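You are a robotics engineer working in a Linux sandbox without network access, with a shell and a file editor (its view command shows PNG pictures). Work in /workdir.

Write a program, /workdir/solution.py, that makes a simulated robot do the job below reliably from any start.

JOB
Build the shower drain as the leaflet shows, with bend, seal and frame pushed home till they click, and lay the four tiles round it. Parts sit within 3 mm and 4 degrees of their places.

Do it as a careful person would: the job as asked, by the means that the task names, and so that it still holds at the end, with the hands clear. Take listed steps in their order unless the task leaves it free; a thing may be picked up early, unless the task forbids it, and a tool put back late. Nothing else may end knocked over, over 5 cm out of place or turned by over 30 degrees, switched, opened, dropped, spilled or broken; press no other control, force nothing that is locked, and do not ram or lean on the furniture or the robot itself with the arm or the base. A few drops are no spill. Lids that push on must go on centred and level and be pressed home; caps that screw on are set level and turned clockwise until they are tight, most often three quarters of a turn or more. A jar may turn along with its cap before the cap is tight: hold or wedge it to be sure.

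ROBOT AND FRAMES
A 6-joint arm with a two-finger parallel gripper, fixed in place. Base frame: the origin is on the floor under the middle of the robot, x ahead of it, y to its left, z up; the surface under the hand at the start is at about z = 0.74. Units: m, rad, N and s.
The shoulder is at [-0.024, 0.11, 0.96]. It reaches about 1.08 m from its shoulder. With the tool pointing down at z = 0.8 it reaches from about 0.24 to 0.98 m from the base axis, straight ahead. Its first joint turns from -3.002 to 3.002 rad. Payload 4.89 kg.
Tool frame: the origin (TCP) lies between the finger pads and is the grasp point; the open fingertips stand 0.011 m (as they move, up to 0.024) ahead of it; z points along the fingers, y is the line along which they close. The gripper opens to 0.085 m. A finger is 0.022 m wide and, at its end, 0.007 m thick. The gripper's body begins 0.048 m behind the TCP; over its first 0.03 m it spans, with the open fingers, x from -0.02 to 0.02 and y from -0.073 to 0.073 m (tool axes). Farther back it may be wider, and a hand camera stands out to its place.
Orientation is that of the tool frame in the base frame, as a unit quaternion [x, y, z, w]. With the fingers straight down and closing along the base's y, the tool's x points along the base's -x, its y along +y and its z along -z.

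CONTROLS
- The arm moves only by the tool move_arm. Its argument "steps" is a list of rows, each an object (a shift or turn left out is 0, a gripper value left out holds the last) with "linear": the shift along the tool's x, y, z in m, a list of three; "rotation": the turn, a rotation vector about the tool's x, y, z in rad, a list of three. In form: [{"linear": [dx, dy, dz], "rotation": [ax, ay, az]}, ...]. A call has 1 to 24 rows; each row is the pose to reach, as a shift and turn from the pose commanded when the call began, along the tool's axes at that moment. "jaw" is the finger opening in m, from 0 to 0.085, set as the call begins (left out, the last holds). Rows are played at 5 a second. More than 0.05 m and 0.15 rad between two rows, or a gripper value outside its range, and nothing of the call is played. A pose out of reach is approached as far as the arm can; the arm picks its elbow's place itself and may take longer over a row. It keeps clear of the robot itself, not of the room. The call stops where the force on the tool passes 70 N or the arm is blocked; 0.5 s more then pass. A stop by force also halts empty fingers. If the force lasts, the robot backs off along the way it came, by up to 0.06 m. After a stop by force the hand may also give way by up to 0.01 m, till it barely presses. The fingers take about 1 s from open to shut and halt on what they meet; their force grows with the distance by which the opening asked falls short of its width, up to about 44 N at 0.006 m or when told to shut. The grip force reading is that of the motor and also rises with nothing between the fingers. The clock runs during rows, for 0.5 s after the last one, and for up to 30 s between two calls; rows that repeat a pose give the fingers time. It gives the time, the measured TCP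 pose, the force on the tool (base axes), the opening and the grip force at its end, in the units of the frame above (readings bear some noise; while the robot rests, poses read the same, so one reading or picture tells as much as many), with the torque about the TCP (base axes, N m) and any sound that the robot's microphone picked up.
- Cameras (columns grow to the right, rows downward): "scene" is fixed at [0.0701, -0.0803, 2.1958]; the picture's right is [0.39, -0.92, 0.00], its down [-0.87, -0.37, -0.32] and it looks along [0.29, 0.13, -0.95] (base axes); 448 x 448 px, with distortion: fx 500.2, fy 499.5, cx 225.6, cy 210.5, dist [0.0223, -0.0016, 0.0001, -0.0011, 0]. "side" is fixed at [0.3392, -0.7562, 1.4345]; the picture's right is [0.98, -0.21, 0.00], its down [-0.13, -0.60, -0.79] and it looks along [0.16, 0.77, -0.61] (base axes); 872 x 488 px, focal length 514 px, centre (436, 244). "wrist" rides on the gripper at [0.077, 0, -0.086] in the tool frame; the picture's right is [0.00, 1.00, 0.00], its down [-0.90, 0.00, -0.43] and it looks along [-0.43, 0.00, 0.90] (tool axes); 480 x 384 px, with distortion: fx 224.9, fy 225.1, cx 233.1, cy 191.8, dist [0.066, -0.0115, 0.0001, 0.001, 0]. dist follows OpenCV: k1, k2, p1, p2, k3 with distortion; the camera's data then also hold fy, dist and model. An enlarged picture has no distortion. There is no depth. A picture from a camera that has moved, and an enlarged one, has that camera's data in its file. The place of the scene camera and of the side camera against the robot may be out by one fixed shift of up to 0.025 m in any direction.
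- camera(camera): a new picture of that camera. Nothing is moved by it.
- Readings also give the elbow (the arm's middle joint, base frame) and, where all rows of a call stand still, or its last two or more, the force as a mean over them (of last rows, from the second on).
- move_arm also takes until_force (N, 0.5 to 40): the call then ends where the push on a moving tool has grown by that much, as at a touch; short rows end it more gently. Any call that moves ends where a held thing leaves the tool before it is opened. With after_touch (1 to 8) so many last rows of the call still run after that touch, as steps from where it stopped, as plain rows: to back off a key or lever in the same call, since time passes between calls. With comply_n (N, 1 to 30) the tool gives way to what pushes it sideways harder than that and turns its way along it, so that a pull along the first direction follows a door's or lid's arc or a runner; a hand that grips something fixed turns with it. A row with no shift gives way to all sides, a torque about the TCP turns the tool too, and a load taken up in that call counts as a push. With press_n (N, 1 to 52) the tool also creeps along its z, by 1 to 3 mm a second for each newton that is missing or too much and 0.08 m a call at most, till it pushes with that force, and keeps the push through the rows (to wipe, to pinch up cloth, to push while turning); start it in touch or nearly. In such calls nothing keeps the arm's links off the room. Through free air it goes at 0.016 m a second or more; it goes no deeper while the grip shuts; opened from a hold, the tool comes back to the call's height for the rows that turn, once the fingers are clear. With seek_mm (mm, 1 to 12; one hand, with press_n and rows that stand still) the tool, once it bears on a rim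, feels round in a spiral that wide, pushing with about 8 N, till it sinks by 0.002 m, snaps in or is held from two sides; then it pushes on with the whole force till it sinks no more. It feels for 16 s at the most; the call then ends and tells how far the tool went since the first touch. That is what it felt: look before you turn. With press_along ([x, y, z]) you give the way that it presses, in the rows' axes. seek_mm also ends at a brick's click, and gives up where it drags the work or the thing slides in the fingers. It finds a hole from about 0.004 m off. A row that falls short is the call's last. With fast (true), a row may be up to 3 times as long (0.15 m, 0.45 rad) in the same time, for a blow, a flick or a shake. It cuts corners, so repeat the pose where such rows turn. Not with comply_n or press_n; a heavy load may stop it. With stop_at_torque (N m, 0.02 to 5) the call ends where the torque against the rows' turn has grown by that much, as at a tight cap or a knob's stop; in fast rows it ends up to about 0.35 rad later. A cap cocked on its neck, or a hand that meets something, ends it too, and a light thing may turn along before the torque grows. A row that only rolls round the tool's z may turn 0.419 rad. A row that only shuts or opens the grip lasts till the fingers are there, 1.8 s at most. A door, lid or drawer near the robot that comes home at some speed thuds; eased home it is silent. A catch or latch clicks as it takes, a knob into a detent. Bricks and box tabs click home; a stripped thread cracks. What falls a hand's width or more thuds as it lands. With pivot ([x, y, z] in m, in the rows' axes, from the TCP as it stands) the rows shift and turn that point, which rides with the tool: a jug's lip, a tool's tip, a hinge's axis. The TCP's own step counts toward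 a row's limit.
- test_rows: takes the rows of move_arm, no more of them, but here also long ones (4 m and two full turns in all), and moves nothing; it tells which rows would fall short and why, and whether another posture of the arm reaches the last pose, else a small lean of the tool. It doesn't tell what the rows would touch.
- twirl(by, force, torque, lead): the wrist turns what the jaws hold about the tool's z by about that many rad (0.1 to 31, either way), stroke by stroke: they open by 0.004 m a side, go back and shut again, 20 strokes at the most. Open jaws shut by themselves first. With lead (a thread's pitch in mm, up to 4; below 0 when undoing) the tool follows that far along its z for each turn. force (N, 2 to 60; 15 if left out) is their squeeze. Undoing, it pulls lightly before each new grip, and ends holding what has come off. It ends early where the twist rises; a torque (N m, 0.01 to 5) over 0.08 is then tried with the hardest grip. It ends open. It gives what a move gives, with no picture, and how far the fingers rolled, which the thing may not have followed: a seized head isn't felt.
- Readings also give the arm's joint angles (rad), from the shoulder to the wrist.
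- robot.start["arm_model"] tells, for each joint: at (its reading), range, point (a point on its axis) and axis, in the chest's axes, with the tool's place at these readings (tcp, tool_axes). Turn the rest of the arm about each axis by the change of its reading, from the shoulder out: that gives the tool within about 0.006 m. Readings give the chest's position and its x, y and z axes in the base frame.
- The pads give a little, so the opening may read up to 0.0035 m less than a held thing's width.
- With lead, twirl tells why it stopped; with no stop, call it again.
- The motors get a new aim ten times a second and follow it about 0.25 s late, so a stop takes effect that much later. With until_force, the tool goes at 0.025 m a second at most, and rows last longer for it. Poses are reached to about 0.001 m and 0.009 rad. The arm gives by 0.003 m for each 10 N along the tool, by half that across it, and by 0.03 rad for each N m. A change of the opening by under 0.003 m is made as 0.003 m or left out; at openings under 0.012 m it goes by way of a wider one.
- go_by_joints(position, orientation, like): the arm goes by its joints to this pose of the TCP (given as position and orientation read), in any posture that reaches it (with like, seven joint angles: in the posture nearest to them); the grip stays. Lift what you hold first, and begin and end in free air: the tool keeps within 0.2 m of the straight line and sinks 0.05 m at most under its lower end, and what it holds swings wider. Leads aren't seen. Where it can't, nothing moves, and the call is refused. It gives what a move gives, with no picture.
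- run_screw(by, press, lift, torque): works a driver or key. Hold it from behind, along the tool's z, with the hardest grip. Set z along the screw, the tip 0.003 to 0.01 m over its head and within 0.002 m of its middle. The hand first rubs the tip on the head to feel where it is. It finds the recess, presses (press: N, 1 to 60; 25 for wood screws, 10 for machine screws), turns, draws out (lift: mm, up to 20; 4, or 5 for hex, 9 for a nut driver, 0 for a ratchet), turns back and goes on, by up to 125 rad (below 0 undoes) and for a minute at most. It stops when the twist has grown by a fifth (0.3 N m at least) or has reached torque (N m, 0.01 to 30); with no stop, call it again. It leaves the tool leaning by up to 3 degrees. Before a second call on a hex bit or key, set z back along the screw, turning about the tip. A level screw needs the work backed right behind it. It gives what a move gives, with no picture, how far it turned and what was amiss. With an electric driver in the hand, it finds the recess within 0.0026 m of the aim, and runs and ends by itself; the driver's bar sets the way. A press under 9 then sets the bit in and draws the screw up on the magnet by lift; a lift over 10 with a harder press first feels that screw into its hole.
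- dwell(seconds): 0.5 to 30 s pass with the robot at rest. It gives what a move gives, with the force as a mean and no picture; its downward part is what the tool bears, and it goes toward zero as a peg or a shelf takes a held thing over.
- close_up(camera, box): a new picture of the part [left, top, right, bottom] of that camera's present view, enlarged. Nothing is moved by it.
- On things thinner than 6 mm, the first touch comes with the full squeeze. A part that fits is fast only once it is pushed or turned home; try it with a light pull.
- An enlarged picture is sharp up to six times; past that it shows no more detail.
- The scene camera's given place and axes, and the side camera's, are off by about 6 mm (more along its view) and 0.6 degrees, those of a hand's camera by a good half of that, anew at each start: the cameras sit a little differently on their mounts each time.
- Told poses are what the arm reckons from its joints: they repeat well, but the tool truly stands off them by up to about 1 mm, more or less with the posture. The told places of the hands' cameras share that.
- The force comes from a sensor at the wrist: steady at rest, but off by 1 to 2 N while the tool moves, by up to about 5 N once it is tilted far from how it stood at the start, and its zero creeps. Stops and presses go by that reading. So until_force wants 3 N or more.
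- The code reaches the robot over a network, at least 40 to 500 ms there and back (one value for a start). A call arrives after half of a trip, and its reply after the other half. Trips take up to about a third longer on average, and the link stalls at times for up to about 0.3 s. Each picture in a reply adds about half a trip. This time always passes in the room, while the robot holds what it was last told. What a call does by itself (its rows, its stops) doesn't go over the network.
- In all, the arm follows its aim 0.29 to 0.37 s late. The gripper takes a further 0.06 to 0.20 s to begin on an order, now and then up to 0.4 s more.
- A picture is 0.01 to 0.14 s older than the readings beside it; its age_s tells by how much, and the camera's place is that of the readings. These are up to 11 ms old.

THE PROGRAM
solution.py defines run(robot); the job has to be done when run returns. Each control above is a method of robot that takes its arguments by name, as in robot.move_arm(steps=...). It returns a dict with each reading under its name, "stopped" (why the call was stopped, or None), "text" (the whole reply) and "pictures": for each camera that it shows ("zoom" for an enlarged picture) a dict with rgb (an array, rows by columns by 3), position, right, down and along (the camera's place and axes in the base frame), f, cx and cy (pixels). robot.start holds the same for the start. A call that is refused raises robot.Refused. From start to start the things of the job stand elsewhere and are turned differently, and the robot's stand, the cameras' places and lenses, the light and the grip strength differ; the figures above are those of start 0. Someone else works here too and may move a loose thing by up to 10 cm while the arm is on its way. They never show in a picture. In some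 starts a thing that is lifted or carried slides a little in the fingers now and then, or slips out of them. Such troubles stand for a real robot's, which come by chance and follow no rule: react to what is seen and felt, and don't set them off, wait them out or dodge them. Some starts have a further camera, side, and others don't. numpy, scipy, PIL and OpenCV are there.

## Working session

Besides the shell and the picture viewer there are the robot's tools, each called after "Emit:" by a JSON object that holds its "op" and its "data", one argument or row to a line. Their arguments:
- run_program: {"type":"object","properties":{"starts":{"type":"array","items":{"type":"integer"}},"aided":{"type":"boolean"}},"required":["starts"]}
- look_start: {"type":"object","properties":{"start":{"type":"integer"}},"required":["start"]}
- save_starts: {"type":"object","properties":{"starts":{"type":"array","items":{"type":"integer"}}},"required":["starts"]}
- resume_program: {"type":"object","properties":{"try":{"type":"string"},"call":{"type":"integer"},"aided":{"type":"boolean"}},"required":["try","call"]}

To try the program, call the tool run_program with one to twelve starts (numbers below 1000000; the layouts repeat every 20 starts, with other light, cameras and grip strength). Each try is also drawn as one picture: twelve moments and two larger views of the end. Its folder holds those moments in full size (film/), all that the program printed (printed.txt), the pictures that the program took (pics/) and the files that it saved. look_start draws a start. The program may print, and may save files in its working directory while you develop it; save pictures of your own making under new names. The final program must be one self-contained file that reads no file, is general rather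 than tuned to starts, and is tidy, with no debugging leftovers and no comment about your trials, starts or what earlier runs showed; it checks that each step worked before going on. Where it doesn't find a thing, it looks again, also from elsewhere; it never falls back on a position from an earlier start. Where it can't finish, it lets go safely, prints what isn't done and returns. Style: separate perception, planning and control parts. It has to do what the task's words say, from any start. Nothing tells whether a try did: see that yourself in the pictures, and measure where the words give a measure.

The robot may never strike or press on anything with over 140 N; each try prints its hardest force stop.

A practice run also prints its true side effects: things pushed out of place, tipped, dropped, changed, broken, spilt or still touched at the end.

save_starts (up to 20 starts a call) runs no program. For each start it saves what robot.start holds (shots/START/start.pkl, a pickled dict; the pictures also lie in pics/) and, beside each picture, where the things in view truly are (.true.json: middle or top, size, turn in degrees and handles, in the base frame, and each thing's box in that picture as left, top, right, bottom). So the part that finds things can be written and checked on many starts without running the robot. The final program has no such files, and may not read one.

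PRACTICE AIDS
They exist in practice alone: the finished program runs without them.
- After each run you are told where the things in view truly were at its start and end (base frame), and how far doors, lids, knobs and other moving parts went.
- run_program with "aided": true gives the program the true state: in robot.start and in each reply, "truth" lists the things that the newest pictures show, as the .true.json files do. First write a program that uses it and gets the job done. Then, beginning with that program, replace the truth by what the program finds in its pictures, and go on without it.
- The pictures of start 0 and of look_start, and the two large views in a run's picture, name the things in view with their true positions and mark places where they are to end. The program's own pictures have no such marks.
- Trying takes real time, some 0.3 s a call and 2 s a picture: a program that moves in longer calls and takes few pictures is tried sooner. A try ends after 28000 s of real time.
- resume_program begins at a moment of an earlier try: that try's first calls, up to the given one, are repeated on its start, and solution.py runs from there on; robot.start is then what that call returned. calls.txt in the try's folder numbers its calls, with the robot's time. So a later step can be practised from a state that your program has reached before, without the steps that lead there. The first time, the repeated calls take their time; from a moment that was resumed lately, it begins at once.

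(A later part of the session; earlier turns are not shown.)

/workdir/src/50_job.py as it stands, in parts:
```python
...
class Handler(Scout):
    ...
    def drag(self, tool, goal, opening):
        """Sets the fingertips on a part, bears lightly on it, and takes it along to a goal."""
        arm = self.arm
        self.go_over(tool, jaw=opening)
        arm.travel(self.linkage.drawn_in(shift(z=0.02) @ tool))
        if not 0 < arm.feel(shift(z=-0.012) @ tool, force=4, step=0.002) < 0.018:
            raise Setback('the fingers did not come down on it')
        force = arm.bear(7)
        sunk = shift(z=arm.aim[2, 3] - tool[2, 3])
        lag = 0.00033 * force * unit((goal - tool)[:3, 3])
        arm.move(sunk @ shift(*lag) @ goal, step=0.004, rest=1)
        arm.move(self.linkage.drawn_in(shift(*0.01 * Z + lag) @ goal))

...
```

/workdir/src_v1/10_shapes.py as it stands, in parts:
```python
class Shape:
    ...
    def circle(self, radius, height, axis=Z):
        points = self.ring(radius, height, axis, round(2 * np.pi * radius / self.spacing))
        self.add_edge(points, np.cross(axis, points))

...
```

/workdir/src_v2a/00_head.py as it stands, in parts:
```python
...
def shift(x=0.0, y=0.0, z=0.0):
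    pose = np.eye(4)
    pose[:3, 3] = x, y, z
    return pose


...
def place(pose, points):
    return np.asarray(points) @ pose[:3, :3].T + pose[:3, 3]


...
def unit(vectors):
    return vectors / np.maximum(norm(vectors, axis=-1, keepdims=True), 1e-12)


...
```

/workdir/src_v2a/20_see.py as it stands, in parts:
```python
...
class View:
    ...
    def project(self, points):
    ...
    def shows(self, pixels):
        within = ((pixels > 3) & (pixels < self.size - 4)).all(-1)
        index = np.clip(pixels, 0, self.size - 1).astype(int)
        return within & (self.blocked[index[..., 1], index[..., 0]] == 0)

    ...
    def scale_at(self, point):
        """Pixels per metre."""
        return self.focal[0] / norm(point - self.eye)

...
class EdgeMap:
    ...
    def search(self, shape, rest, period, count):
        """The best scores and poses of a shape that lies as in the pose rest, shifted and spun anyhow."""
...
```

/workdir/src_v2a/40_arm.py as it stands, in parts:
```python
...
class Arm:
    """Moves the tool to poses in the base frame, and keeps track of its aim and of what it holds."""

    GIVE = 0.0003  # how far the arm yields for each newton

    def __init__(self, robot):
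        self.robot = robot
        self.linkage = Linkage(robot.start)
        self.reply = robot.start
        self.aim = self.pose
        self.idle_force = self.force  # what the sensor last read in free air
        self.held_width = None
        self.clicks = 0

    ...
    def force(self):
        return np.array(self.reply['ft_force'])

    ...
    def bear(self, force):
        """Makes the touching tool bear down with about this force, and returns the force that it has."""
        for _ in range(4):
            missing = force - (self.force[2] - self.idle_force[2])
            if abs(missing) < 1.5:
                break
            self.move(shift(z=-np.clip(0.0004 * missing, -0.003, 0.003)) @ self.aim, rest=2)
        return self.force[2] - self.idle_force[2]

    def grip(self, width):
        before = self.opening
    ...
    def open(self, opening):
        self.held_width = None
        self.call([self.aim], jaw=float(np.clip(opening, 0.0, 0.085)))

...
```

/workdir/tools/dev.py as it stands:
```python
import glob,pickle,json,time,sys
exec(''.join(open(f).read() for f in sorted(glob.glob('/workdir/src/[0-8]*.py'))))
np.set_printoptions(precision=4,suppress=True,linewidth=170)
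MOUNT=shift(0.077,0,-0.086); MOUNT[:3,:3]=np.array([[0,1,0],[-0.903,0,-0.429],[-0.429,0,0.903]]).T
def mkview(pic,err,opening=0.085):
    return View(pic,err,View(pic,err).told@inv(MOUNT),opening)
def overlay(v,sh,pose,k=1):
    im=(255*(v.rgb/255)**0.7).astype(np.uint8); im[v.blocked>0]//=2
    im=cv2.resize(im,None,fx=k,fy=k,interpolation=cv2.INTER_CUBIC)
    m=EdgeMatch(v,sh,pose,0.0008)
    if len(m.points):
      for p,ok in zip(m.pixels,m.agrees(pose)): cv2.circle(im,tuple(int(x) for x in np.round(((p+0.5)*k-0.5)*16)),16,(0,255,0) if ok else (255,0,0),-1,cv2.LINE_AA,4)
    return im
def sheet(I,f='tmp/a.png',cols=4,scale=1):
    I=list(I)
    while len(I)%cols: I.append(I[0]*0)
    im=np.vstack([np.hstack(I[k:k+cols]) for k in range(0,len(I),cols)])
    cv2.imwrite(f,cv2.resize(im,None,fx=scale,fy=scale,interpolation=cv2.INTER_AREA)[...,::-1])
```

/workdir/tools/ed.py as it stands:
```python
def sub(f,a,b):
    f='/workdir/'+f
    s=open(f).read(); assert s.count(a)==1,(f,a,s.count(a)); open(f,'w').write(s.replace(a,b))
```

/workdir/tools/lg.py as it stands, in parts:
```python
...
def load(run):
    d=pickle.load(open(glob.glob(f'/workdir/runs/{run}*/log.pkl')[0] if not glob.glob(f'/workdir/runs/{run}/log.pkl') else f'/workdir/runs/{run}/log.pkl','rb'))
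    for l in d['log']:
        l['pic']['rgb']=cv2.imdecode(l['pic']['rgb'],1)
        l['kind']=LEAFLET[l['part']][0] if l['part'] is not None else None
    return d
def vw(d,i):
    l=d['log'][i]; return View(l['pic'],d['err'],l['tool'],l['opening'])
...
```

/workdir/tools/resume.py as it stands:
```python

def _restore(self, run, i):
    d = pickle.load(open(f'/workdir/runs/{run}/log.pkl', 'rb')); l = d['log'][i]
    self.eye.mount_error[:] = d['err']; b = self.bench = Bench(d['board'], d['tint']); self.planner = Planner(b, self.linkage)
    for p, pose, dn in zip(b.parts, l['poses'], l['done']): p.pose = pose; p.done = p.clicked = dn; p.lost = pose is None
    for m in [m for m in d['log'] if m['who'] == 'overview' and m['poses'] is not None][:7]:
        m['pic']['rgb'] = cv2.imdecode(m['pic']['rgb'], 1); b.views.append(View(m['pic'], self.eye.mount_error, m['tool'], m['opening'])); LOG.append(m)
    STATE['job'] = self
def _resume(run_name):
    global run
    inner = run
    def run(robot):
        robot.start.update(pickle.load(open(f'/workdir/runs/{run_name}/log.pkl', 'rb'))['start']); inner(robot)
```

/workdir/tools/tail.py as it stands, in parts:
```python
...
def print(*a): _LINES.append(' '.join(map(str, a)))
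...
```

Emit:
{"op": "resume_program", "data": {
  "try": "013_start7",
  "call": 245,
  "aided": true
}}

```text
start 7: the program ran to its end; ended at 711 s after 180 calls; force stops 0; side effects: none; picture: runs/014_start7/film.png
truly, at the start (base frame, m): trap cup middle [0.777, -0.375, 0.772], turned -71.0 degrees; dip tube middle [0.84, -0.106, 0.761], turned -142.0 degrees; hair sieve middle [0.728, -0.205, 0.746], turned 49.0 degrees; drain grate middle [0.577, -0.376, 0.76], turned -114.0 degrees; blue floor tile middle [0.512, 0.598, 0.745], turned -82.0 degrees; white floor tile middle [0.546, 0.175, 0.745], turned -133.0 degrees; blue floor tile middle [0.855, 0.496, 0.745], turned -177.0 degrees; white floor tile middle [0.624, 0.431, 0.745], turned 3.0 degrees; waste bend middle [0.63, 0.599, 0.765], turned 56.0 degrees; lip seal middle [0.577, -0.05, 0.746], turned 171.0 degrees; drain frame middle [0.572, -0.199, 0.76], turned -109.0 degrees
truly, at the end (base frame, m): trap cup middle [0.78, 0.077, 0.793], turned -46.0 degrees; dip tube middle [0.78, 0.078, 0.792], turned -125.0 degrees; hair sieve middle [0.781, 0.077, 0.819], turned 79.0 degrees; drain grate middle [0.781, 0.077, 0.83], turned -91.0 degrees; blue floor tile middle [0.867, 0.044, 0.827], turned -90.0 degrees; white floor tile middle [0.546, 0.175, 0.745], turned -133.0 degrees; blue floor tile middle [0.855, 0.496, 0.745], turned -177.0 degrees; white floor tile middle [0.624, 0.431, 0.745], turned 3.0 degrees; waste bend middle [0.798, -0.099, 0.776], turned 180.0 degrees; lip seal middle [0.78, 0.077, 0.816], turned 179.0 degrees; drain frame middle [0.78, 0.077, 0.812], turned -91.0 degrees; shower drain leaflet middle [1.04, 0.101, 0.873], turned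 -96.0 degrees
truly, parts that move: panel lift winch crank turns from 0 (shut) to 4320 (open) degrees: -0 at the start, -0 to -0 on the way, -0 at the end
0.08 7 (-8, 0) moved [-5.3 -0.1] 0.6:1.1/6 0.7:2.4/6 1.5:3.3/6 2.7:2.8/6 3.4:3.2/6 4.3:3.1/6 5.3:3.2/6 6.7:3.2/6
0.08 7 (5, 0) moved [ 1.1 -0.8] 0.2:1.0/6 0.4:1.8/6 1.4:2.3/6 2.0:2.4/6 3.3:3.3/6
0.08 14 (-8, 0) moved [-3.9  0.7] 0.6:1.0/15 1.0:1.7/14 1.4:3.1/15 1.8:3.0/15 3.8:2.8/17 3.9:4.3/18 4.0:6.3/18 5.1:7.6/17
0.08 14 (5, 0) moved [ 2.  -0.1] 0.5:0.4/11 0.9:0.4/12 1.4:1.6/11 1.8:2.7/11 2.1:5.5/11
0.08 7 (0, -8) moved [-0.4 -7.3] 0.4:4.3/8 1.1:3.9/8 1.8:4.4/8 3.3:4.5/8 3.5:4.6/8 5.1:4.5/8 5.4:4.8/8 7.1:4.4/7
0.08 7 (0, 4) moved [0.1 2.7] 0.0:1.0/7 0.7:3.5/8 1.8:3.6/8 2.5:3.4/7
0.08 14 (0, -4) moved [-0.5 -3.5] 0.0:2.8/13 0.0:7.1/14 1.5:6.8/13 3.1:6.9/12
0.03 7 (-8, 0) moved [-5.   0.1] -0.0:3.3/8 0.5:4.3/7 1.2:4.7/7 3.0:2.8/7 3.3:4.5/7 3.9:4.5/7 5.9:4.1/7 6.2:4.7/7
0.03 7 (4, 0) moved [ 1.6 -0.5] 0.0:2.1/6 0.9:1.9/6 1.3:3.0/5 2.1:3.4/5
0.03 14 (4, 0) moved [3.7 0.4] 0.0:2.0/13 0.0:4.1/13 0.1:6.7/13 0.1:6.5/13
Not done: blue tile, blue tile, white tile, white tile
```

```bash
cd /workdir && python3 - <<'EOF'
exec(open('/workdir/tools/ed.py').read())
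sub('src/50_job.py','''        force = arm.bear(7)
        sunk = shift(z=arm.aim[2, 3] - tool[2, 3])
        lag = 0.00033 * force * unit((goal - tool)[:3, 3])
''','''        arm.bear(9)
        sunk = shift(z=arm.aim[2, 3] - tool[2, 3])
        lag = tool[:3, :3] @ (arm.DRAG_LAG * unit(place(inv(tool), goal[:3, 3])))
''')
sub('src/40_arm.py','''for each newton
''','''for each newton
    DRAG_LAG = np.array([0.0012, 0.0033, 0.0012])  # how far dragging fingertips trail, along the tool's axes
''')
sub('src/40_arm.py',''' with about this force, and returns the force that it has."""''',''' with about this force."""''')
sub('src/40_arm.py','''rest=2)
        return self.force[2] - self.idle_force[2]
''','''rest=2)
''')
EOF
cat > tools/odd.py <<'EOF'
# prints only the unusual lines of a run's logs
import sys,re,glob
for run in sys.argv[1:]:
  for f in sorted(glob.glob(f'/workdir/runs/{run}/log.txt') or glob.glob(f'/workdir/runs/{run}_*/log.txt'),key=lambda f:int(f.split('start')[1].split('/')[0])):
    print('==',f.split('/')[3]); touches=0
    for l in open(f):
        l=l.rstrip(); s=re.sub(r' \[\(\[.*','',l); show=True
        if l.endswith('touch'): touches+=1; continue
        if touches>2: print('      touches',touches)
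        touches=0
        if 'take_stock' in l:
            m=re.findall(r'([a-z ]+)None',l)
            if m: print('  stock misses',m)
            continue
        if re.search(r'measure_board  True|grasp [a-z ]+  fits|bear |The drain is built',l): show=False
        m=re.search(r'(look_closely|measure) [a-z ]+ (\d\.\d\d) (OFF \[([^\]]*)\] tw(\S+) t(\S+))?',l)
        if m and float(m[2])>0.72:
            if not m[3]: show=m[1]=='measure'
            else:
                o=[float(x) for x in m[4].split()]; show=sum(x*x for x in o)**.5>(1.5 if 'tile' in l else 2) or abs(float(m[5]))>2 or float(m[6])>2
        m=re.search(r'check_hold.*moved \[([^\]]*)\] \[([^\]]*)\] \[([\d.]+)',l)
        if m: show=max(abs(float(x)) for x in (m[1]+' '+m[2]).split())>2 or float(m[3])<0.78; s=s.split(' w')[0] if 'white' not in s else s.rsplit(' w',1)[0]
        if re.search(r'#\d+ (press_home|push_bend_home|fit_bend)',l) and ('snap' in l or 'left the tool' in l or l.endswith(('/6','/5','/7','/8','/4'))): show=False
        if show: print(re.sub(r'  +',' ',s)[:150])
EOF
bash build.sh
```

```text
(no output)
```

Emit:
{"op": "run_program", "data": {
  "starts": [0,1,3,4,6,8,9,10],
  "aided": true
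}}

```text
start 0: the program ran to its end; ended at 697 s after 405 calls; force stops 0; side effects: none; picture: runs/015_start0/film.png
truly, at the start (base frame, m): trap cup middle [0.65, -0.293, 0.772], turned 42.0 degrees; dip tube middle [0.636, -0.391, 0.761], turned 81.0 degrees; hair sieve middle [0.568, -0.15, 0.746], turned -88.0 degrees; drain grate middle [0.418, -0.327, 0.76], turned -82.0 degrees; blue floor tile middle [0.321, 0.36, 0.745], turned -32.0 degrees; white floor tile middle [0.57, 0.236, 0.745], turned 25.0 degrees; blue floor tile middle [0.412, 0.056, 0.745], turned 104.0 degrees; white floor tile middle [0.637, 0.339, 0.745], turned 3.0 degrees; waste bend middle [0.536, 0.534, 0.765], turned 48.0 degrees; lip seal middle [0.659, -0.164, 0.746], turned -95.0 degrees; drain frame middle [0.363, -0.164, 0.76], turned -58.0 degrees
truly, at the end (base frame, m): trap cup middle [0.63, 0.027, 0.793], turned 67.0 degrees; dip tube middle [0.63, 0.027, 0.792], turned 112.0 degrees; hair sieve middle [0.629, 0.028, 0.819], turned -73.0 degrees; drain grate middle [0.631, 0.027, 0.83], turned -91.0 degrees; blue floor tile middle [0.552, 0.054, 0.827], turned -90.0 degrees; white floor tile middle [0.603, -0.051, 0.827], turned 0.0 degrees; blue floor tile middle [0.708, 0.0, 0.827], turned 90.0 degrees; white floor tile middle [0.657, 0.106, 0.827], turned 0.0 degrees; waste bend middle [0.647, -0.149, 0.776], turned 178.0 degrees; lip seal middle [0.63, 0.027, 0.816], turned -83.0 degrees; drain frame middle [0.63, 0.027, 0.812], turned -1.0 degrees; shower drain leaflet middle [0.878, -0.045, 0.873], turned -90.0 degrees
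truly, parts that move: panel lift winch crank turns from 0 (shut) to 4320 (open) degrees: -0 at the start, -0 to -0 on the way, -0 at the end
The drain is built and the tiles are laid.

start 1: the program ran to its end; ended at 650 s after 373 calls; force stops 0; side effects: none; picture: runs/015_start1/film.png
truly, at the start (base frame, m): trap cup middle [0.705, -0.243, 0.772], turned 29.0 degrees; dip tube middle [0.557, -0.344, 0.761], turned -128.0 degrees; hair sieve middle [0.698, -0.365, 0.746], turned 167.0 degrees; drain grate middle [0.407, -0.404, 0.76], turned -89.0 degrees; blue floor tile middle [0.487, 0.419, 0.745], turned 8.0 degrees; white floor tile middle [0.417, 0.047, 0.745], turned 64.0 degrees; blue floor tile middle [0.451, 0.258, 0.745], turned 68.0 degrees; white floor tile middle [0.632, 0.284, 0.745], turned 93.0 degrees; waste bend middle [0.571, 0.576, 0.765], turned 17.0 degrees; lip seal middle [0.36, -0.108, 0.746], turned 76.0 degrees; drain frame middle [0.548, -0.202, 0.76], turned -106.0 degrees; shower drain leaflet middle [0.888, -0.019, 0.873], turned -91.0 degrees
truly, at the end (base frame, m): trap cup middle [0.63, 0.028, 0.793], turned 38.0 degrees; dip tube middle [0.63, 0.027, 0.792], turned -85.0 degrees; hair sieve middle [0.63, 0.027, 0.819], turned -163.0 degrees; drain grate middle [0.63, 0.027, 0.83], turned -90.0 degrees; blue floor tile middle [0.709, 0.0, 0.827], turned -90.0 degrees; white floor tile middle [0.657, 0.105, 0.827], turned -180.0 degrees; blue floor tile middle [0.552, 0.054, 0.827], turned 90.0 degrees; white floor tile middle [0.604, -0.052, 0.827], turned 0.0 degrees; waste bend middle [0.648, -0.149, 0.776], turned 3.0 degrees; lip seal middle [0.63, 0.027, 0.816], turned 107.0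 degrees; drain frame middle [0.63, 0.027, 0.812], turned -90.0 degrees; shower drain leaflet middle [0.888, -0.019, 0.873], turned -91.0 degrees
The drain is built and the tiles are laid.

start 3: the program ran to its end; ended at 596 s after 353 calls; force stops 0; side effects: none; picture: runs/015_start3/film.png
truly, at the start (base frame, m): trap cup middle [0.505, -0.748, 0.772], turned -84.0 degrees; dip tube middle [0.522, -0.624, 0.761], turned -32.0 degrees; hair sieve middle [0.473, -0.562, 0.746], turned 129.0 degrees; drain grate middle [0.183, -0.66, 0.76], turned -110.0 degrees; blue floor tile middle [0.896, -0.129, 0.745], turned -53.0 degrees; white floor tile middle [0.623, -0.167, 0.745], turned 139.0 degrees; blue floor tile middle [0.46, -0.26, 0.745], turned -146.0 degrees; white floor tile middle [0.767, -0.299, 0.745], turned -67.0 degrees; waste bend middle [0.931, -0.013, 0.765], turned 0.0 degrees; lip seal middle [0.383, -0.447, 0.746], turned -4.0 degrees; drain frame middle [0.232, -0.392, 0.76], turned 105.0 degrees; grate rest middle [0.183, -0.66, 0.749], turned -110.0 degrees
truly, at the end (base frame, m): trap cup middle [0.642, -0.462, 0.793], turned -69.0 degrees; dip tube middle [0.641, -0.462, 0.792], turned -18.0 degrees; hair sieve middle [0.641, -0.462, 0.819], turned 145.0 degrees; drain grate middle [0.641, -0.463, 0.83], turned -135.0 degrees; blue floor tile middle [0.605, -0.389, 0.827], turned -135.0 degrees; white floor tile middle [0.568, -0.498, 0.827], turned 135.0 degrees; blue floor tile middle [0.678, -0.535, 0.827], turned -135.0 degrees; white floor tile middle [0.715, -0.425, 0.827], turned -45.0 degrees; waste bend middle [0.529, -0.599, 0.776], turned 121.0 degrees; lip seal middle [0.641, -0.462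, 0.816], turned 10.0 degrees; drain frame middle [0.641, -0.462, 0.812], turned 135.0 degrees; shower drain leaflet middle [0.808, -0.683, 0.873], turned -132.0 degrees
The drain is built and the tiles are laid.

start 4: the program ran to its end; ended at 677 s after 395 calls; force stops 0; side effects: none; picture: runs/015_start4/film.png
truly, at the start (base frame, m): trap cup middle [0.751, -0.355, 0.772], turned 162.0 degrees; dip tube middle [0.627, -0.449, 0.761], turned -101.0 degrees; hair sieve middle [0.424, 0.049, 0.746], turned -110.0 degrees; drain grate middle [0.396, -0.345, 0.76], turned -96.0 degrees; blue floor tile middle [0.318, 0.34, 0.745], turned -120.0 degrees; white floor tile middle [0.528, 0.291, 0.745], turned 0.0 degrees; blue floor tile middle [0.548, 0.204, 0.745], turned 0.0 degrees; white floor tile middle [0.538, 0.365, 0.745], turned 177.0 degrees; waste bend middle [0.473, 0.572, 0.765], turned 67.0 degrees; lip seal middle [0.361, -0.114, 0.746], turned 69.0 degrees; drain frame middle [0.598, -0.214, 0.76], turned 28.0 degrees
truly, at the end (base frame, m): trap cup middle [0.629, 0.027, 0.792], turned -176.0 degrees; dip tube middle [0.63, 0.027, 0.792], turned -54.0 degrees; hair sieve middle [0.63, 0.027, 0.819], turned -110.0 degrees; drain grate middle [0.631, 0.027, 0.83], turned -90.0 degrees; blue floor tile middle [0.552, 0.053, 0.827], turned -90.0 degrees; white floor tile middle [0.603, -0.051, 0.827], turned 0.0 degrees; blue floor tile middle [0.708, 0.001, 0.827], turned -90.0 degrees; white floor tile middle [0.657, 0.106, 0.827], turned 180.0 degrees; waste bend middle [0.648, -0.149, 0.776], turned 89.0 degrees; lip seal middle [0.63, 0.027, 0.816], turned 92.0 degrees; drain frame middle [0.63,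 0.027, 0.812], turned 90.0 degrees; shower drain leaflet middle [0.895, 0.007, 0.873], turned -94.0 degrees
truly, parts that move: panel lift winch crank turns from 0 (shut) to 4320 (open) degrees: -0 at the start, -0 to -0 on the way, -0 at the end
The drain is built and the tiles are laid.

start 6: the program ran to its end; ended at 612 s after 305 calls; force stops 0; side effects: fd tile2 is still touched; picture: runs/015_start6/film.png
truly, at the start (base frame, m): trap cup middle [0.686, -0.251, 0.772], turned 55.0 degrees; dip tube middle [0.706, -0.476, 0.761], turned -140.0 degrees; hair sieve middle [0.782, -0.282, 0.746], turned -168.0 degrees; drain grate middle [0.553, -0.475, 0.76], turned -116.0 degrees; blue floor tile middle [0.642, 0.402, 0.745], turned 4.0 degrees; white floor tile middle [0.713, 0.17, 0.745], turned -180.0 degrees; blue floor tile middle [0.481, 0.107, 0.745], turned 19.0 degrees; white floor tile middle [0.572, 0.301, 0.745], turned -3.0 degrees; waste bend middle [0.559, 0.525, 0.765], turned 16.0 degrees; lip seal middle [0.458, -0.023, 0.746], turned -137.0 degrees; drain frame middle [0.458, -0.247, 0.76], turned 164.0 degrees
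truly, at the end (base frame, m): trap cup middle [0.731, -0.023, 0.793], turned 66.0 degrees; dip tube middle [0.73, -0.023, 0.792], turned -113.0 degrees; hair sieve middle [0.73, -0.024, 0.819], turned -152.0 degrees; drain grate middle [0.731, -0.024, 0.83], turned -90.0 degrees; blue floor tile middle [0.808, -0.05, 0.827], turned -90.0 degrees; white floor tile middle [0.713, 0.17, 0.745], turned -180.0 degrees; blue floor tile middle [0.652, 0.002, 0.827], turned 90.0 degrees; white floor tile middle [0.572, 0.301, 0.745], turned -3.0 degrees; waste bend middle [0.747, -0.2, 0.776], turned -170.0 degrees; lip seal middle [0.73, -0.023, 0.816], turned -133.0 degrees; drain frame middle [0.73, -0.023, 0.812], turned -180.0 degrees; shower drain leaflet middle [0.988, -0.056, 0.873], turned -97.0 degrees
truly, parts that move: panel lift winch crank turns from 0 (shut) to 4320 (open) degrees: -0 at the start, -0 to -0 on the way, -0 at the end
EXCEPTION
ion.py", line 1917, in _bear2
    r = _bear(self, force); print('       bear %.1f' % r); return r
                                  ~~~~~~~~~~~~~~~~~~~^~~
TypeError: must be real number, not NoneType

start 8: the program ran to its end; ended at 576 s after 336 calls; force stops 0; side effects: none; picture: runs/015_start8/film.png
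truly, at the start (base frame, m): trap cup middle [0.745, -0.078, 0.772], turned -51.0 degrees; dip tube middle [0.652, -0.303, 0.761], turned 171.0 degrees; hair sieve middle [0.476, 0.153, 0.746], turned 48.0 degrees; drain grate middle [0.514, -0.325, 0.76], turned -63.0 degrees; blue floor tile middle [0.578, 0.536, 0.745], turned -4.0 degrees; white floor tile middle [0.635, 0.4, 0.745], turned 5.0 degrees; blue floor tile middle [0.495, 0.305, 0.745], turned -165.0 degrees; white floor tile middle [0.33, 0.432, 0.745], turned -127.0 degrees; waste bend middle [0.584, 0.645, 0.765], turned 83.0 degrees; lip seal middle [0.446, 0.029, 0.746], turned -157.0 degrees; drain frame middle [0.411, -0.134, 0.76], turned -107.0 degrees; grate rest middle [0.514, -0.325, 0.749], turned -63.0 degrees; shower drain leaflet middle [0.961, 0.133, 0.873], turned -91.0 degrees
truly, at the end (base frame, m): trap cup middle [0.68, 0.127, 0.793], turned -43.0 degrees; dip tube middle [0.68, 0.127, 0.792], turned -137.0 degrees; hair sieve middle [0.68, 0.127, 0.819], turned 48.0 degrees; drain grate middle [0.68, 0.127, 0.83], turned -89.0 degrees; blue floor tile middle [0.601, 0.153, 0.827], turned -90.0 degrees; white floor tile middle [0.652, 0.049, 0.827], turned 0.0 degrees; blue floor tile middle [0.758, 0.102, 0.827], turned 90.0 degrees; white floor tile middle [0.706, 0.206, 0.827], turned 180.0 degrees; waste bend middle [0.697, -0.049, 0.776], turned 13.0 degrees; lip seal middle [0.68, 0.127, 0.816], turned -143.0 degrees; drain frame middle [0.68, 0.127, 0.812], turned -89.0 degrees; shower drain leaflet middle [0.961, 0.133, 0.873], turned -91.0 degrees
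The drain is built and the tiles are laid.

start 9: the program ran to its end; ended at 654 s after 364 calls; force stops 0; side effects: none; picture: runs/015_start9/film.png
truly, at the start (base frame, m): trap cup middle [0.364, -0.199, 0.772], turned 178.0 degrees; dip tube middle [0.728, -0.482, 0.761], turned -99.0 degrees; hair sieve middle [0.679, -0.38, 0.746], turned -79.0 degrees; drain grate middle [0.527, -0.502, 0.76], turned -61.0 degrees; blue floor tile middle [0.539, 0.339, 0.745], turned 6.0 degrees; white floor tile middle [0.51, 0.117, 0.745], turned -9.0 degrees; blue floor tile middle [0.744, 0.147, 0.745], turned -123.0 degrees; white floor tile middle [0.572, 0.25, 0.745], turned 0.0 degrees; waste bend middle [0.608, 0.473, 0.765], turned 43.0 degrees; lip seal middle [0.459, -0.045, 0.746], turned -125.0 degrees; drain frame middle [0.545, -0.342, 0.76], turned 4.0 degrees; grate rest middle [0.527, -0.502, 0.749], turned -61.0 degrees; rose cover middle [0.518, -0.645, 0.745], turned -90.0 degrees
truly, at the end (base frame, m): trap cup middle [0.68, -0.073, 0.793], turned -137.0 degrees; dip tube middle [0.681, -0.073, 0.792], turned -73.0 degrees; hair sieve middle [0.68, -0.073, 0.819], turned -49.0 degrees; drain grate middle [0.68, -0.073, 0.83], turned 90.0 degrees; blue floor tile middle [0.758, -0.101, 0.827], turned -90.0 degrees; white floor tile middle [0.707, 0.005, 0.827], turned 0.0 degrees; blue floor tile middle [0.602, -0.046, 0.827], turned -90.0 degrees; white floor tile middle [0.652, -0.151, 0.827], turned 0.0 degrees; waste bend middle [0.697, -0.249, 0.776], turned -152.0 degrees; lip seal middle [0.68, -0.073, 0.816], turned -126.0 degrees; drain frame middle [0.68, -0.073, 0.812], turned 0.0 degrees; shower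 drain leaflet middle [0.954, -0.106, 0.873], turned -91.0 degrees
truly, parts that move: panel lift winch crank turns from 0 (shut) to 4320 (open) degrees: -0 at the start, -0 to -0 on the way, -0 at the end
The drain is built and the tiles are laid.

start 10: the program ran to its end; ended at 563 s after 341 calls; force stops 0; side effects: none; picture: runs/015_start10/film.png
truly, at the start (base frame, m): trap cup middle [0.416, -0.11, 0.772], turned -115.0 degrees; dip tube middle [0.741, -0.397, 0.761], turned -79.0 degrees; hair sieve middle [0.427, -0.016, 0.746], turned 176.0 degrees; drain grate middle [0.523, -0.485, 0.76], turned -64.0 degrees; blue floor tile middle [0.457, 0.391, 0.745], turned 4.0 degrees; white floor tile middle [0.489, 0.237, 0.745], turned 3.0 degrees; blue floor tile middle [0.491, 0.163, 0.745], turned 0.0 degrees; white floor tile middle [0.523, 0.31, 0.745], turned 2.0 degrees; waste bend middle [0.566, 0.53, 0.765], turned 30.0 degrees; lip seal middle [0.709, -0.245, 0.746], turned 166.0 degrees; drain frame middle [0.456, -0.324, 0.76], turned -90.0 degrees; shower drain leaflet middle [0.888, -0.027, 0.873], turned -90.0 degrees
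truly, at the end (base frame, m): trap cup middle [0.63, -0.023, 0.792], turned -90.0 degrees; dip tube middle [0.63, -0.023, 0.792], turned -50.0 degrees; hair sieve middle [0.631, -0.023, 0.819], turned -169.0 degrees; drain grate middle [0.631, -0.024, 0.83], turned -89.0 degrees; blue floor tile middle [0.552, 0.004, 0.827], turned -90.0 degrees; white floor tile middle [0.604, -0.101, 0.827], turned 0.0 degrees; blue floor tile middle [0.71, -0.049, 0.827], turned -90.0 degrees; white floor tile middle [0.657, 0.055, 0.827], turned 0.0 degrees; waste bend middle [0.648, -0.199, 0.776], turned 154.0 degrees; lip seal middle [0.63, -0.023, 0.816], turned 167.0 degrees; drain frame middle [0.63, -0.023, 0.812], turned 1.0 degrees; shower drain leaflet middle [0.888, -0.027, 0.873], turned -90.0 degrees
truly, parts that move: panel lift winch crank turns from 0 (shut) to 4320 (open) degrees: -0 at the start, -0 to -0 on the way, -0 at the end
The drain is built and the tiles are laid.
```

```bash
cd /workdir && sed -i "s/print('       bear %.1f' % r)/print('       bear %.1f' % (self.force - self.idle_force)[2])/" tools/tail.py; python3 tools/odd.py 015
```

```text
== 015_start0
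 111.2 #54 p21 set_aside sieve (500.6 -180.2 740.6 h-15.0 t0.0) False
 135.6 #68 p22 set_aside seal (540.5 -300.1 740.6 h-15.3 t0.0) False
 157.3 #79 p24 check_hold bend moved [ 0.2 -0.4 1.6] [-1.1 -3.6 0.3] [0.86, 0.59]
 395.9 #237 p57 check_hold blue tile moved [-0.7 -0.3 -3.7] [0.2 4. 0.9] [0.9, 0.82, 0.73]
blue tile: it does not come down on the floor piece
 410.5 #244 p57 set_aside blue tile (459.8 440.1 740.6 h134.8 t0.0) False
 426.4 #254 travel [0.5963, 0.2164, 0.8884] F[-0.3, -0.1, 0.1] w18.8/1 thud row 7: the held thing left the tool
blue tile: it slipped out of the fingers
 434.0 #262 p61 seek blue tile 0.75 (569.8 236.8 745.8 h24.4 t0.0) [0.81, 0.75, 0.58]
 434.0 #262 p61 seek blue tile 0.96 (566.1 253.8 755.9 h-62.8 t0.5) [0.96, 0.83, 0.81]
 467.7 #266 p63 measure blue tile 0.88 (566.1 253.6 755.8 h-62.8 t1.2) [0.88]
 467.7 #266 p63 locate blue tile cpu 38
 480.1 #273 travel [0.7216, 0.0085, 0.8882] F[0.3, 0.2, -0.3] w22.8/1 row 8: the held thing left the tool
blue tile: it slipped out of the fingers
 488.0 #281 p66 seek blue tile NONE [0.6, 0.59, 0.54]
 488.0 #281 p66 seek blue tile 0.87 (698.8 38.5 833.7 h91.0 t14.6) [0.87, 0.6, 0.6]
 521.7 #285 p68 measure blue tile 0.99 (698.6 38.3 833.4 h91.1 t14.8) [0.99]
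 521.7 #285 p68 locate blue tile cpu 34
 572.5 #318 p73 check_hold blue tile moved [-0.5 -0.7 -2.7] [ 0.2 0.8 -0.1] [0.89, 0.67]
real 791 s cpu 133 s
== 015_start1
 121.9 #57 p21 set_aside trap cup (421.5 -280.5 740.6 h-29.8 t0.0) False
 145.6 #70 p22 set_aside frame (359.8 -560.1 740.6 h30.0 t0.0) False
 280.1 #149 p37 measure frame 0.85 OFF [-0.2 0.1 1. ] tw-2.3 t0.3 [0.85, 0.47]
 594.8 #334 p71 check_hold white tile moved [ 0.1 -0.5 5.4] [ 0.1 -0.2 0.1] [0.91, 0.62]
real 699 s cpu 58 s
== 015_start3
 126.5 #60 p24 set_aside sieve (400.8 -560.2 739.3 h-14.8 t0.0) False
 151.4 #73 p25 set_aside dip tube (400.4 -680.2 739.3 h-15.2 t0.0) False
 583.6 #344 p82 measure blue tile 0.77 OFF [ 1.4 0.8 -0.1] tw-0.3 t0.0 [0.83, 0.78, 0.77]
real 653 s cpu 63 s
== 015_start4
 120.7 #55 p21 set_aside frame (360.2 -500.1 740.7 h-15.0 t0.0) False
 285.1 #151 p39 grasp trap cup raised fits cost 0.01 lean 0 roll -0.18 w22.7
trap cup: the fingers closed to 0 mm, not 10 mm
 289.0 #154 p40 look_closely trap cup NONE [0.02]
 293.0 #158 p42 measure trap cup NONE [0.03, 0.03]
 299.8 #164 p45 seek trap cup 0.95 (820.8 -301.3 773.2 h-5.4 t0.0) [0.95, 0.95, 0.47]
 306.2 #168 p47 measure trap cup 0.96 (820.6 -301.0 773.3 h-10.5 t0.0) [0.96, 0.96]
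 410.9 #229 travel [0.6224, 0.028, 0.8877] F[-0.9, -0.1, 0.1] w0.0/35 row 12: the held thing left the tool
grate: it slipped out of the fingers
 419.5 #237 p62 seek grate 0.95 OFF [ 1.9 -8.4 5. ] tw-1.1 t0.6 [0.95, 0.47, 0.43]
 426.2 #241 p64 measure grate 0.91 OFF [ 1.8 -8.5 5.1] tw-1.0 t0.3 [0.91, 0.68]
 464.3 #265 p68 grasp blue tile NOFIT cost 2.31 lean 8 roll -0.16 w50.0
 477.1 #271 p68 set_aside blue tile (339.5 539.8 740.7 h45.2 t0.0) False
real 694 s cpu 65 s
== 015_start6
 133.6 #57 p21 set_aside sieve (700.6 -380.2 740.7 h-15.0 t0.0) False
 159.4 #70 p22 set_aside trap cup (600.8 -260.1 740.7 h-15.0 t0.0) False
 308.8 #145 p37 measure frame 0.77 OFF [-0. -0.3 0.9] tw2.9 t0.3 [0.77, 0.36]
      touches 6
 555.2 #276 p61 measure blue tile 0.65 OFF [-1.2 -0.3 -0.1] tw0.6 t0.0 [0.65, 0.65, 0.63]
 601.1 #300 p65 measure blue tile 0.70 OFF [ 1.7 -1. 0.1] tw0.1 t0.0 [0.76, 0.76, 0.7]
 612.1 #305 p65 drag raised [1. 1.7]
Traceback (most recent call last):
 File "solution.py", line 1923, in run
 _run(_Robot(robot))
 ~~~~^^^^^^^^^^^^^^^
 File "solution.py", line 1834, in run
 fitter.build()
 ~~~~~~~~~~~~^^
 File "solution.py", line 1811, in build
 self.install(part)
 ~~~~~~~~~~~~^^^^^^
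 File "solution.py", line 1798, in install
 self.advance(part)
 ~~~~~~~~~~~~^^^^^^
 File "solution.py", line 1790, in advance
 elif not self.settle(part):
 ~~~~~~~~~~~^^^^^^
 File "solution.py", line 1751, in settle
 self.drag(tool, goal @ tool, 0.08)
 ~~~~~~~~~^^^^^^^^^^^^^^^^^^^^^^^^^
 File "solution.py", line 1887, in g
 r = f(self, *a, **k); return r
 File "solution.py", line 1589, in drag
 arm.bear(9)
 ~~~~~~~~^^^
 File "solution.py", line 1917, in _bear2
TypeError: must be real number, not NoneType

real 675 s cpu 67 s
== 015_start8
 116.4 #54 p21 set_aside trap cup (721.1 -220.1 740.1 h-15.0 t0.0) False
 398.2 #225 p56 check_hold blue tile moved [-3.8 -0.7 0.7] [ 0.2 1. -0.1] [0.86, 0.81, 0.81]
real 634 s cpu 64 s
== 015_start9
 113.9 #53 p22 check_hold bend moved [-0.3 0.1 1.4] [ 0.3 -4.5 0.4] [0.85, 0.84, 0.83]
 172.0 #86 p29 measure seal 0.68 OFF [ 0.1 -0.1 2.7] tw0.0 t2.7 [0.68, 0.58, 0.57]
 208.9 #106 p32 grasp frame raised fits cost 0.59 lean 0 roll -0.60 w35.9
frame: the fingers closed to 0 mm, not 24 mm
 216.5 #113 p35 measure frame NONE [0.05, 0.05]
 223.2 #119 p38 seek frame 0.74 (581.7 -281.9 760.8 h4.5 t0.0) [0.75, 0.74, 0.44]
 223.2 #119 p38 seek frame 0.74 (581.7 -281.9 760.8 h4.5 t0.0) [0.75, 0.75, 0.74]
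 252.2 #123 p40 measure frame 0.80 (581.6 -281.9 760.5 h4.5 t0.0) [0.8, 0.79]
 252.2 #123 p40 locate frame cpu 26
 266.0 #131 p41 check_hold frame moved [-1.3 -0.2 0. ] [0.3 0. 0.4] [0.77, 0.76, 0.76]
 280.8 #139 p43 measure frame 0.75 OFF [-0.4 0.1 1. ] tw-2.4 t0.1 [0.75, 0.68]
 515.3 #277 p69 check_hold blue tile moved [-0. -0.1 4. ] [-0.1 2. 0.3] [0.97, 0.64]
real 709 s cpu 95 s
== 015_start10
 115.9 #55 p21 set_aside seal (640.1 -360.0 740.7 h-14.9 t0.0) False
real 623 s cpu 58 s
```

```bash
cd /workdir && grep -A4 'p56 look_closely' runs/015_start0/log.txt | cut -c1-260; grep -E 'p24 check|p25 check|p73 check' runs/015_start0/log.txt | cut -c1-260; grep -A14 'p37 measure frame' runs/015_start6/log.txt | cut -c1-170; python3 tools/lg.py 015_start6 60 61 64 65 59 63; cp tmp/a.png tmp/b.png; python3 - <<'EOF'
exec(open('/workdir/tools/lg.py').read())
I=[]
for run,idx in (('015_start0',[57,73]),('015_start8',[56]),('015_start9',[28,29,40])):
    d=load(run)
    for i in idx: I.append(overlay(vw(d,i),d['log'][i]['kind'].shape,d['log'][i]['result']))
sheet(I,cols=3)
EOF
```

```text
 382.8 #229 p56 look_closely blue tile 0.94 (411.6 57.1 745.6 h104.0 t0.0) [0.94, 0.93, 0.42] [([0.321, 0.36, 0.745], -32.0, 0), ([0.412, 0.056, 0.745], 104.0, 0)]
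 390.9 #233 p56 grasp blue tile  fits cost 0.03 lean 0 roll -1.10 w50.0
 395.9 #237 p57 check_hold blue tile moved [-0.7 -0.3 -3.7] [0.2 4.  0.9] [0.9, 0.82, 0.73] w50.0 [0.7208 0.0093 0.8738] [([0.321, 0.36, 0.745], -32.0, 0), ([0.72, 0.008, 0.87], 90.0, 0)]
 399.9   #239 feel [0.7216, 0.0033, 0.8501] F[-0.1, -0.1, -1.2] w50.0/43  row 5: touch
blue tile: it does not come down on the floor piece
 157.3 #79 p24 check_hold bend moved [ 0.2 -0.4  1.6] [-1.1 -3.6  0.3] [0.86, 0.59] w49.6 [ 0.6469 -0.1915  0.8797] [([0.647, -0.192, 0.88], 133.0, 92)]
 163.3 #83 p25 check_hold bend moved [-0.  -0.4 -0. ] [-0.2 -0.   0. ] [0.89] w49.6 [ 0.6463 -0.1838  0.7772] [([0.647, -0.185, 0.777], -137.0, 89)]
 572.5 #318 p73 check_hold blue tile moved [-0.5 -0.7 -2.7] [ 0.2  0.8 -0.1] [0.89, 0.67] w50.0 [0.5378 0.0621 0.8729] [([0.538, 0.061, 0.87], -90.0, 0), ([0.708, 0.0, 0.827], 90.0, 0)]
 308.8 #145 p37 measure frame 0.77 OFF [-0.  -0.3  0.9] tw2.9 t0.3 [0.77, 0.36] [([0.73, -0.023, 0.813], -177.0, 0)]
 321.2   #149 feel [0.7294, 0.037, 0.84] F[-0.7, 2.0, -0.5] w80.3/0  row 11: touch
 335.7   #155 feel [0.6695, -0.0239, 0.8401] F[-2.8, 0.1, 0.3] w80.3/0  row 12: touch
 342.7 #161 p39 measure frame 0.76 OFF [-0.1  0.3  1. ] tw0.5 t0.2 [0.76, 0.76] [([0.73, -0.023, 0.813], -180.0, 0)]
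 348.9   #164 feel [0.7307, -0.0243, 0.8439] F[-0.4, 0.2, 0.9] w64.5/0  row 7: touch
 352.7   #165 press_home [0.7304, -0.0242, 0.8424] F[-13.0, 2.9, 51.2] w65.6/21 snap 
 356.1   #167 press_home [0.7307, -0.0249, 0.8436] F[-0.5, 0.2, 1.7] w61.6/1  row 1: the held thing left the tool
 362.7 #173 p41 measure frame 0.80 OFF [-0.1 -0.2 -0. ] tw0.5 t0.1 [0.8, 0.8] [([0.73, -0.023, 0.812], -180.0, 0)]
 367.4 #175 p42 look_closely trap cup 0.94 (600.5 -259.9 773.2 h-11.1 t0.0) [0.94, 0.94] [([0.601, -0.26, 0.772], 40.0, 0)]
 376.5 #179 p42 grasp trap cup  fits cost 0.00 lean 0 roll -0.04 w9.9
 382.0 #183 p43 check_hold trap cup moved [-0.1  0.1  0. ] [ 0.1 -0.  -0. ] [0.92] w9.9 [ 0.7224 -0.0211  0.8807] [([0.723, -0.021, 0.88], 66.0, 0)]
 396.3 #191 p45 measure trap cup 0.98 OFF [0.2 0.5 0.3] tw0.0 t0.3 [0.98, 0.97] [([0.731, -0.023, 0.793], 66.0, 0)]
 401.6 #193 p46 look_closely dip tube 0.99 (705.3 -476.3 761.7 h1.0 t0.0) [0.99, 0.99] [([0.706, -0.476, 0.761], -140.0, 0)]
 411.5 #197 p46 grasp dip tube  fits cost 0.00 lean 0 roll 0.04 w54.3
 418.0 #201 p47 check_hold dip tube moved [-0.4 -0.2 -0. ] [ 0. -0.  0.] [0.96] w54.3 [ 0.7229 -0.0221  0.8699] [([0.724, -0.022, 0.869], -111.0, 0)]
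```

View /workdir/tmp/b.png

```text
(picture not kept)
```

View /workdir/tmp/a.png

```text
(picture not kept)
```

```bash
cd /workdir && cat > tmp/s5.py <<'EOF'
exec(open('tools/lg.py').read())
I=[]
for run,i in (('015_start6',60),('015_start6',65),('015_start6',63),('015_start6',62),('015_start0',57),('015_start8',56),('015_start1',71),('015_start1',70)):
    d=load(run); v=vw(d,i); P=d['log'][i]['result']
    C=v.project(place(P,np.array([[x,y,.01] for x in (-.0763,.0763) for y in (-.0248,.0248)])))
    C=[c for c in C if v.shows(c)]; 
    for c in (C[0],C[-1]):
        im=cv2.getRectSubPix((255*(v.rgb/255)**0.7).astype(np.uint8),(48,48),tuple(map(float,c))); im=cv2.resize(im,None,fx=5,fy=5,interpolation=cv2.INTER_CUBIC)
        cv2.circle(im,(120,120),2,(255,0,0),-1); cv2.putText(im,'%s %d %.1fpx/mm'%(d['log'][i]['who'][:5],i,v.scale_at(P[:3,3])*.005),(2,235),0,.45,(255,255,0)); I.append(im)
sheet(I,cols=6)
EOF
python3 tmp/s5.py
```

```text
(no output)
```

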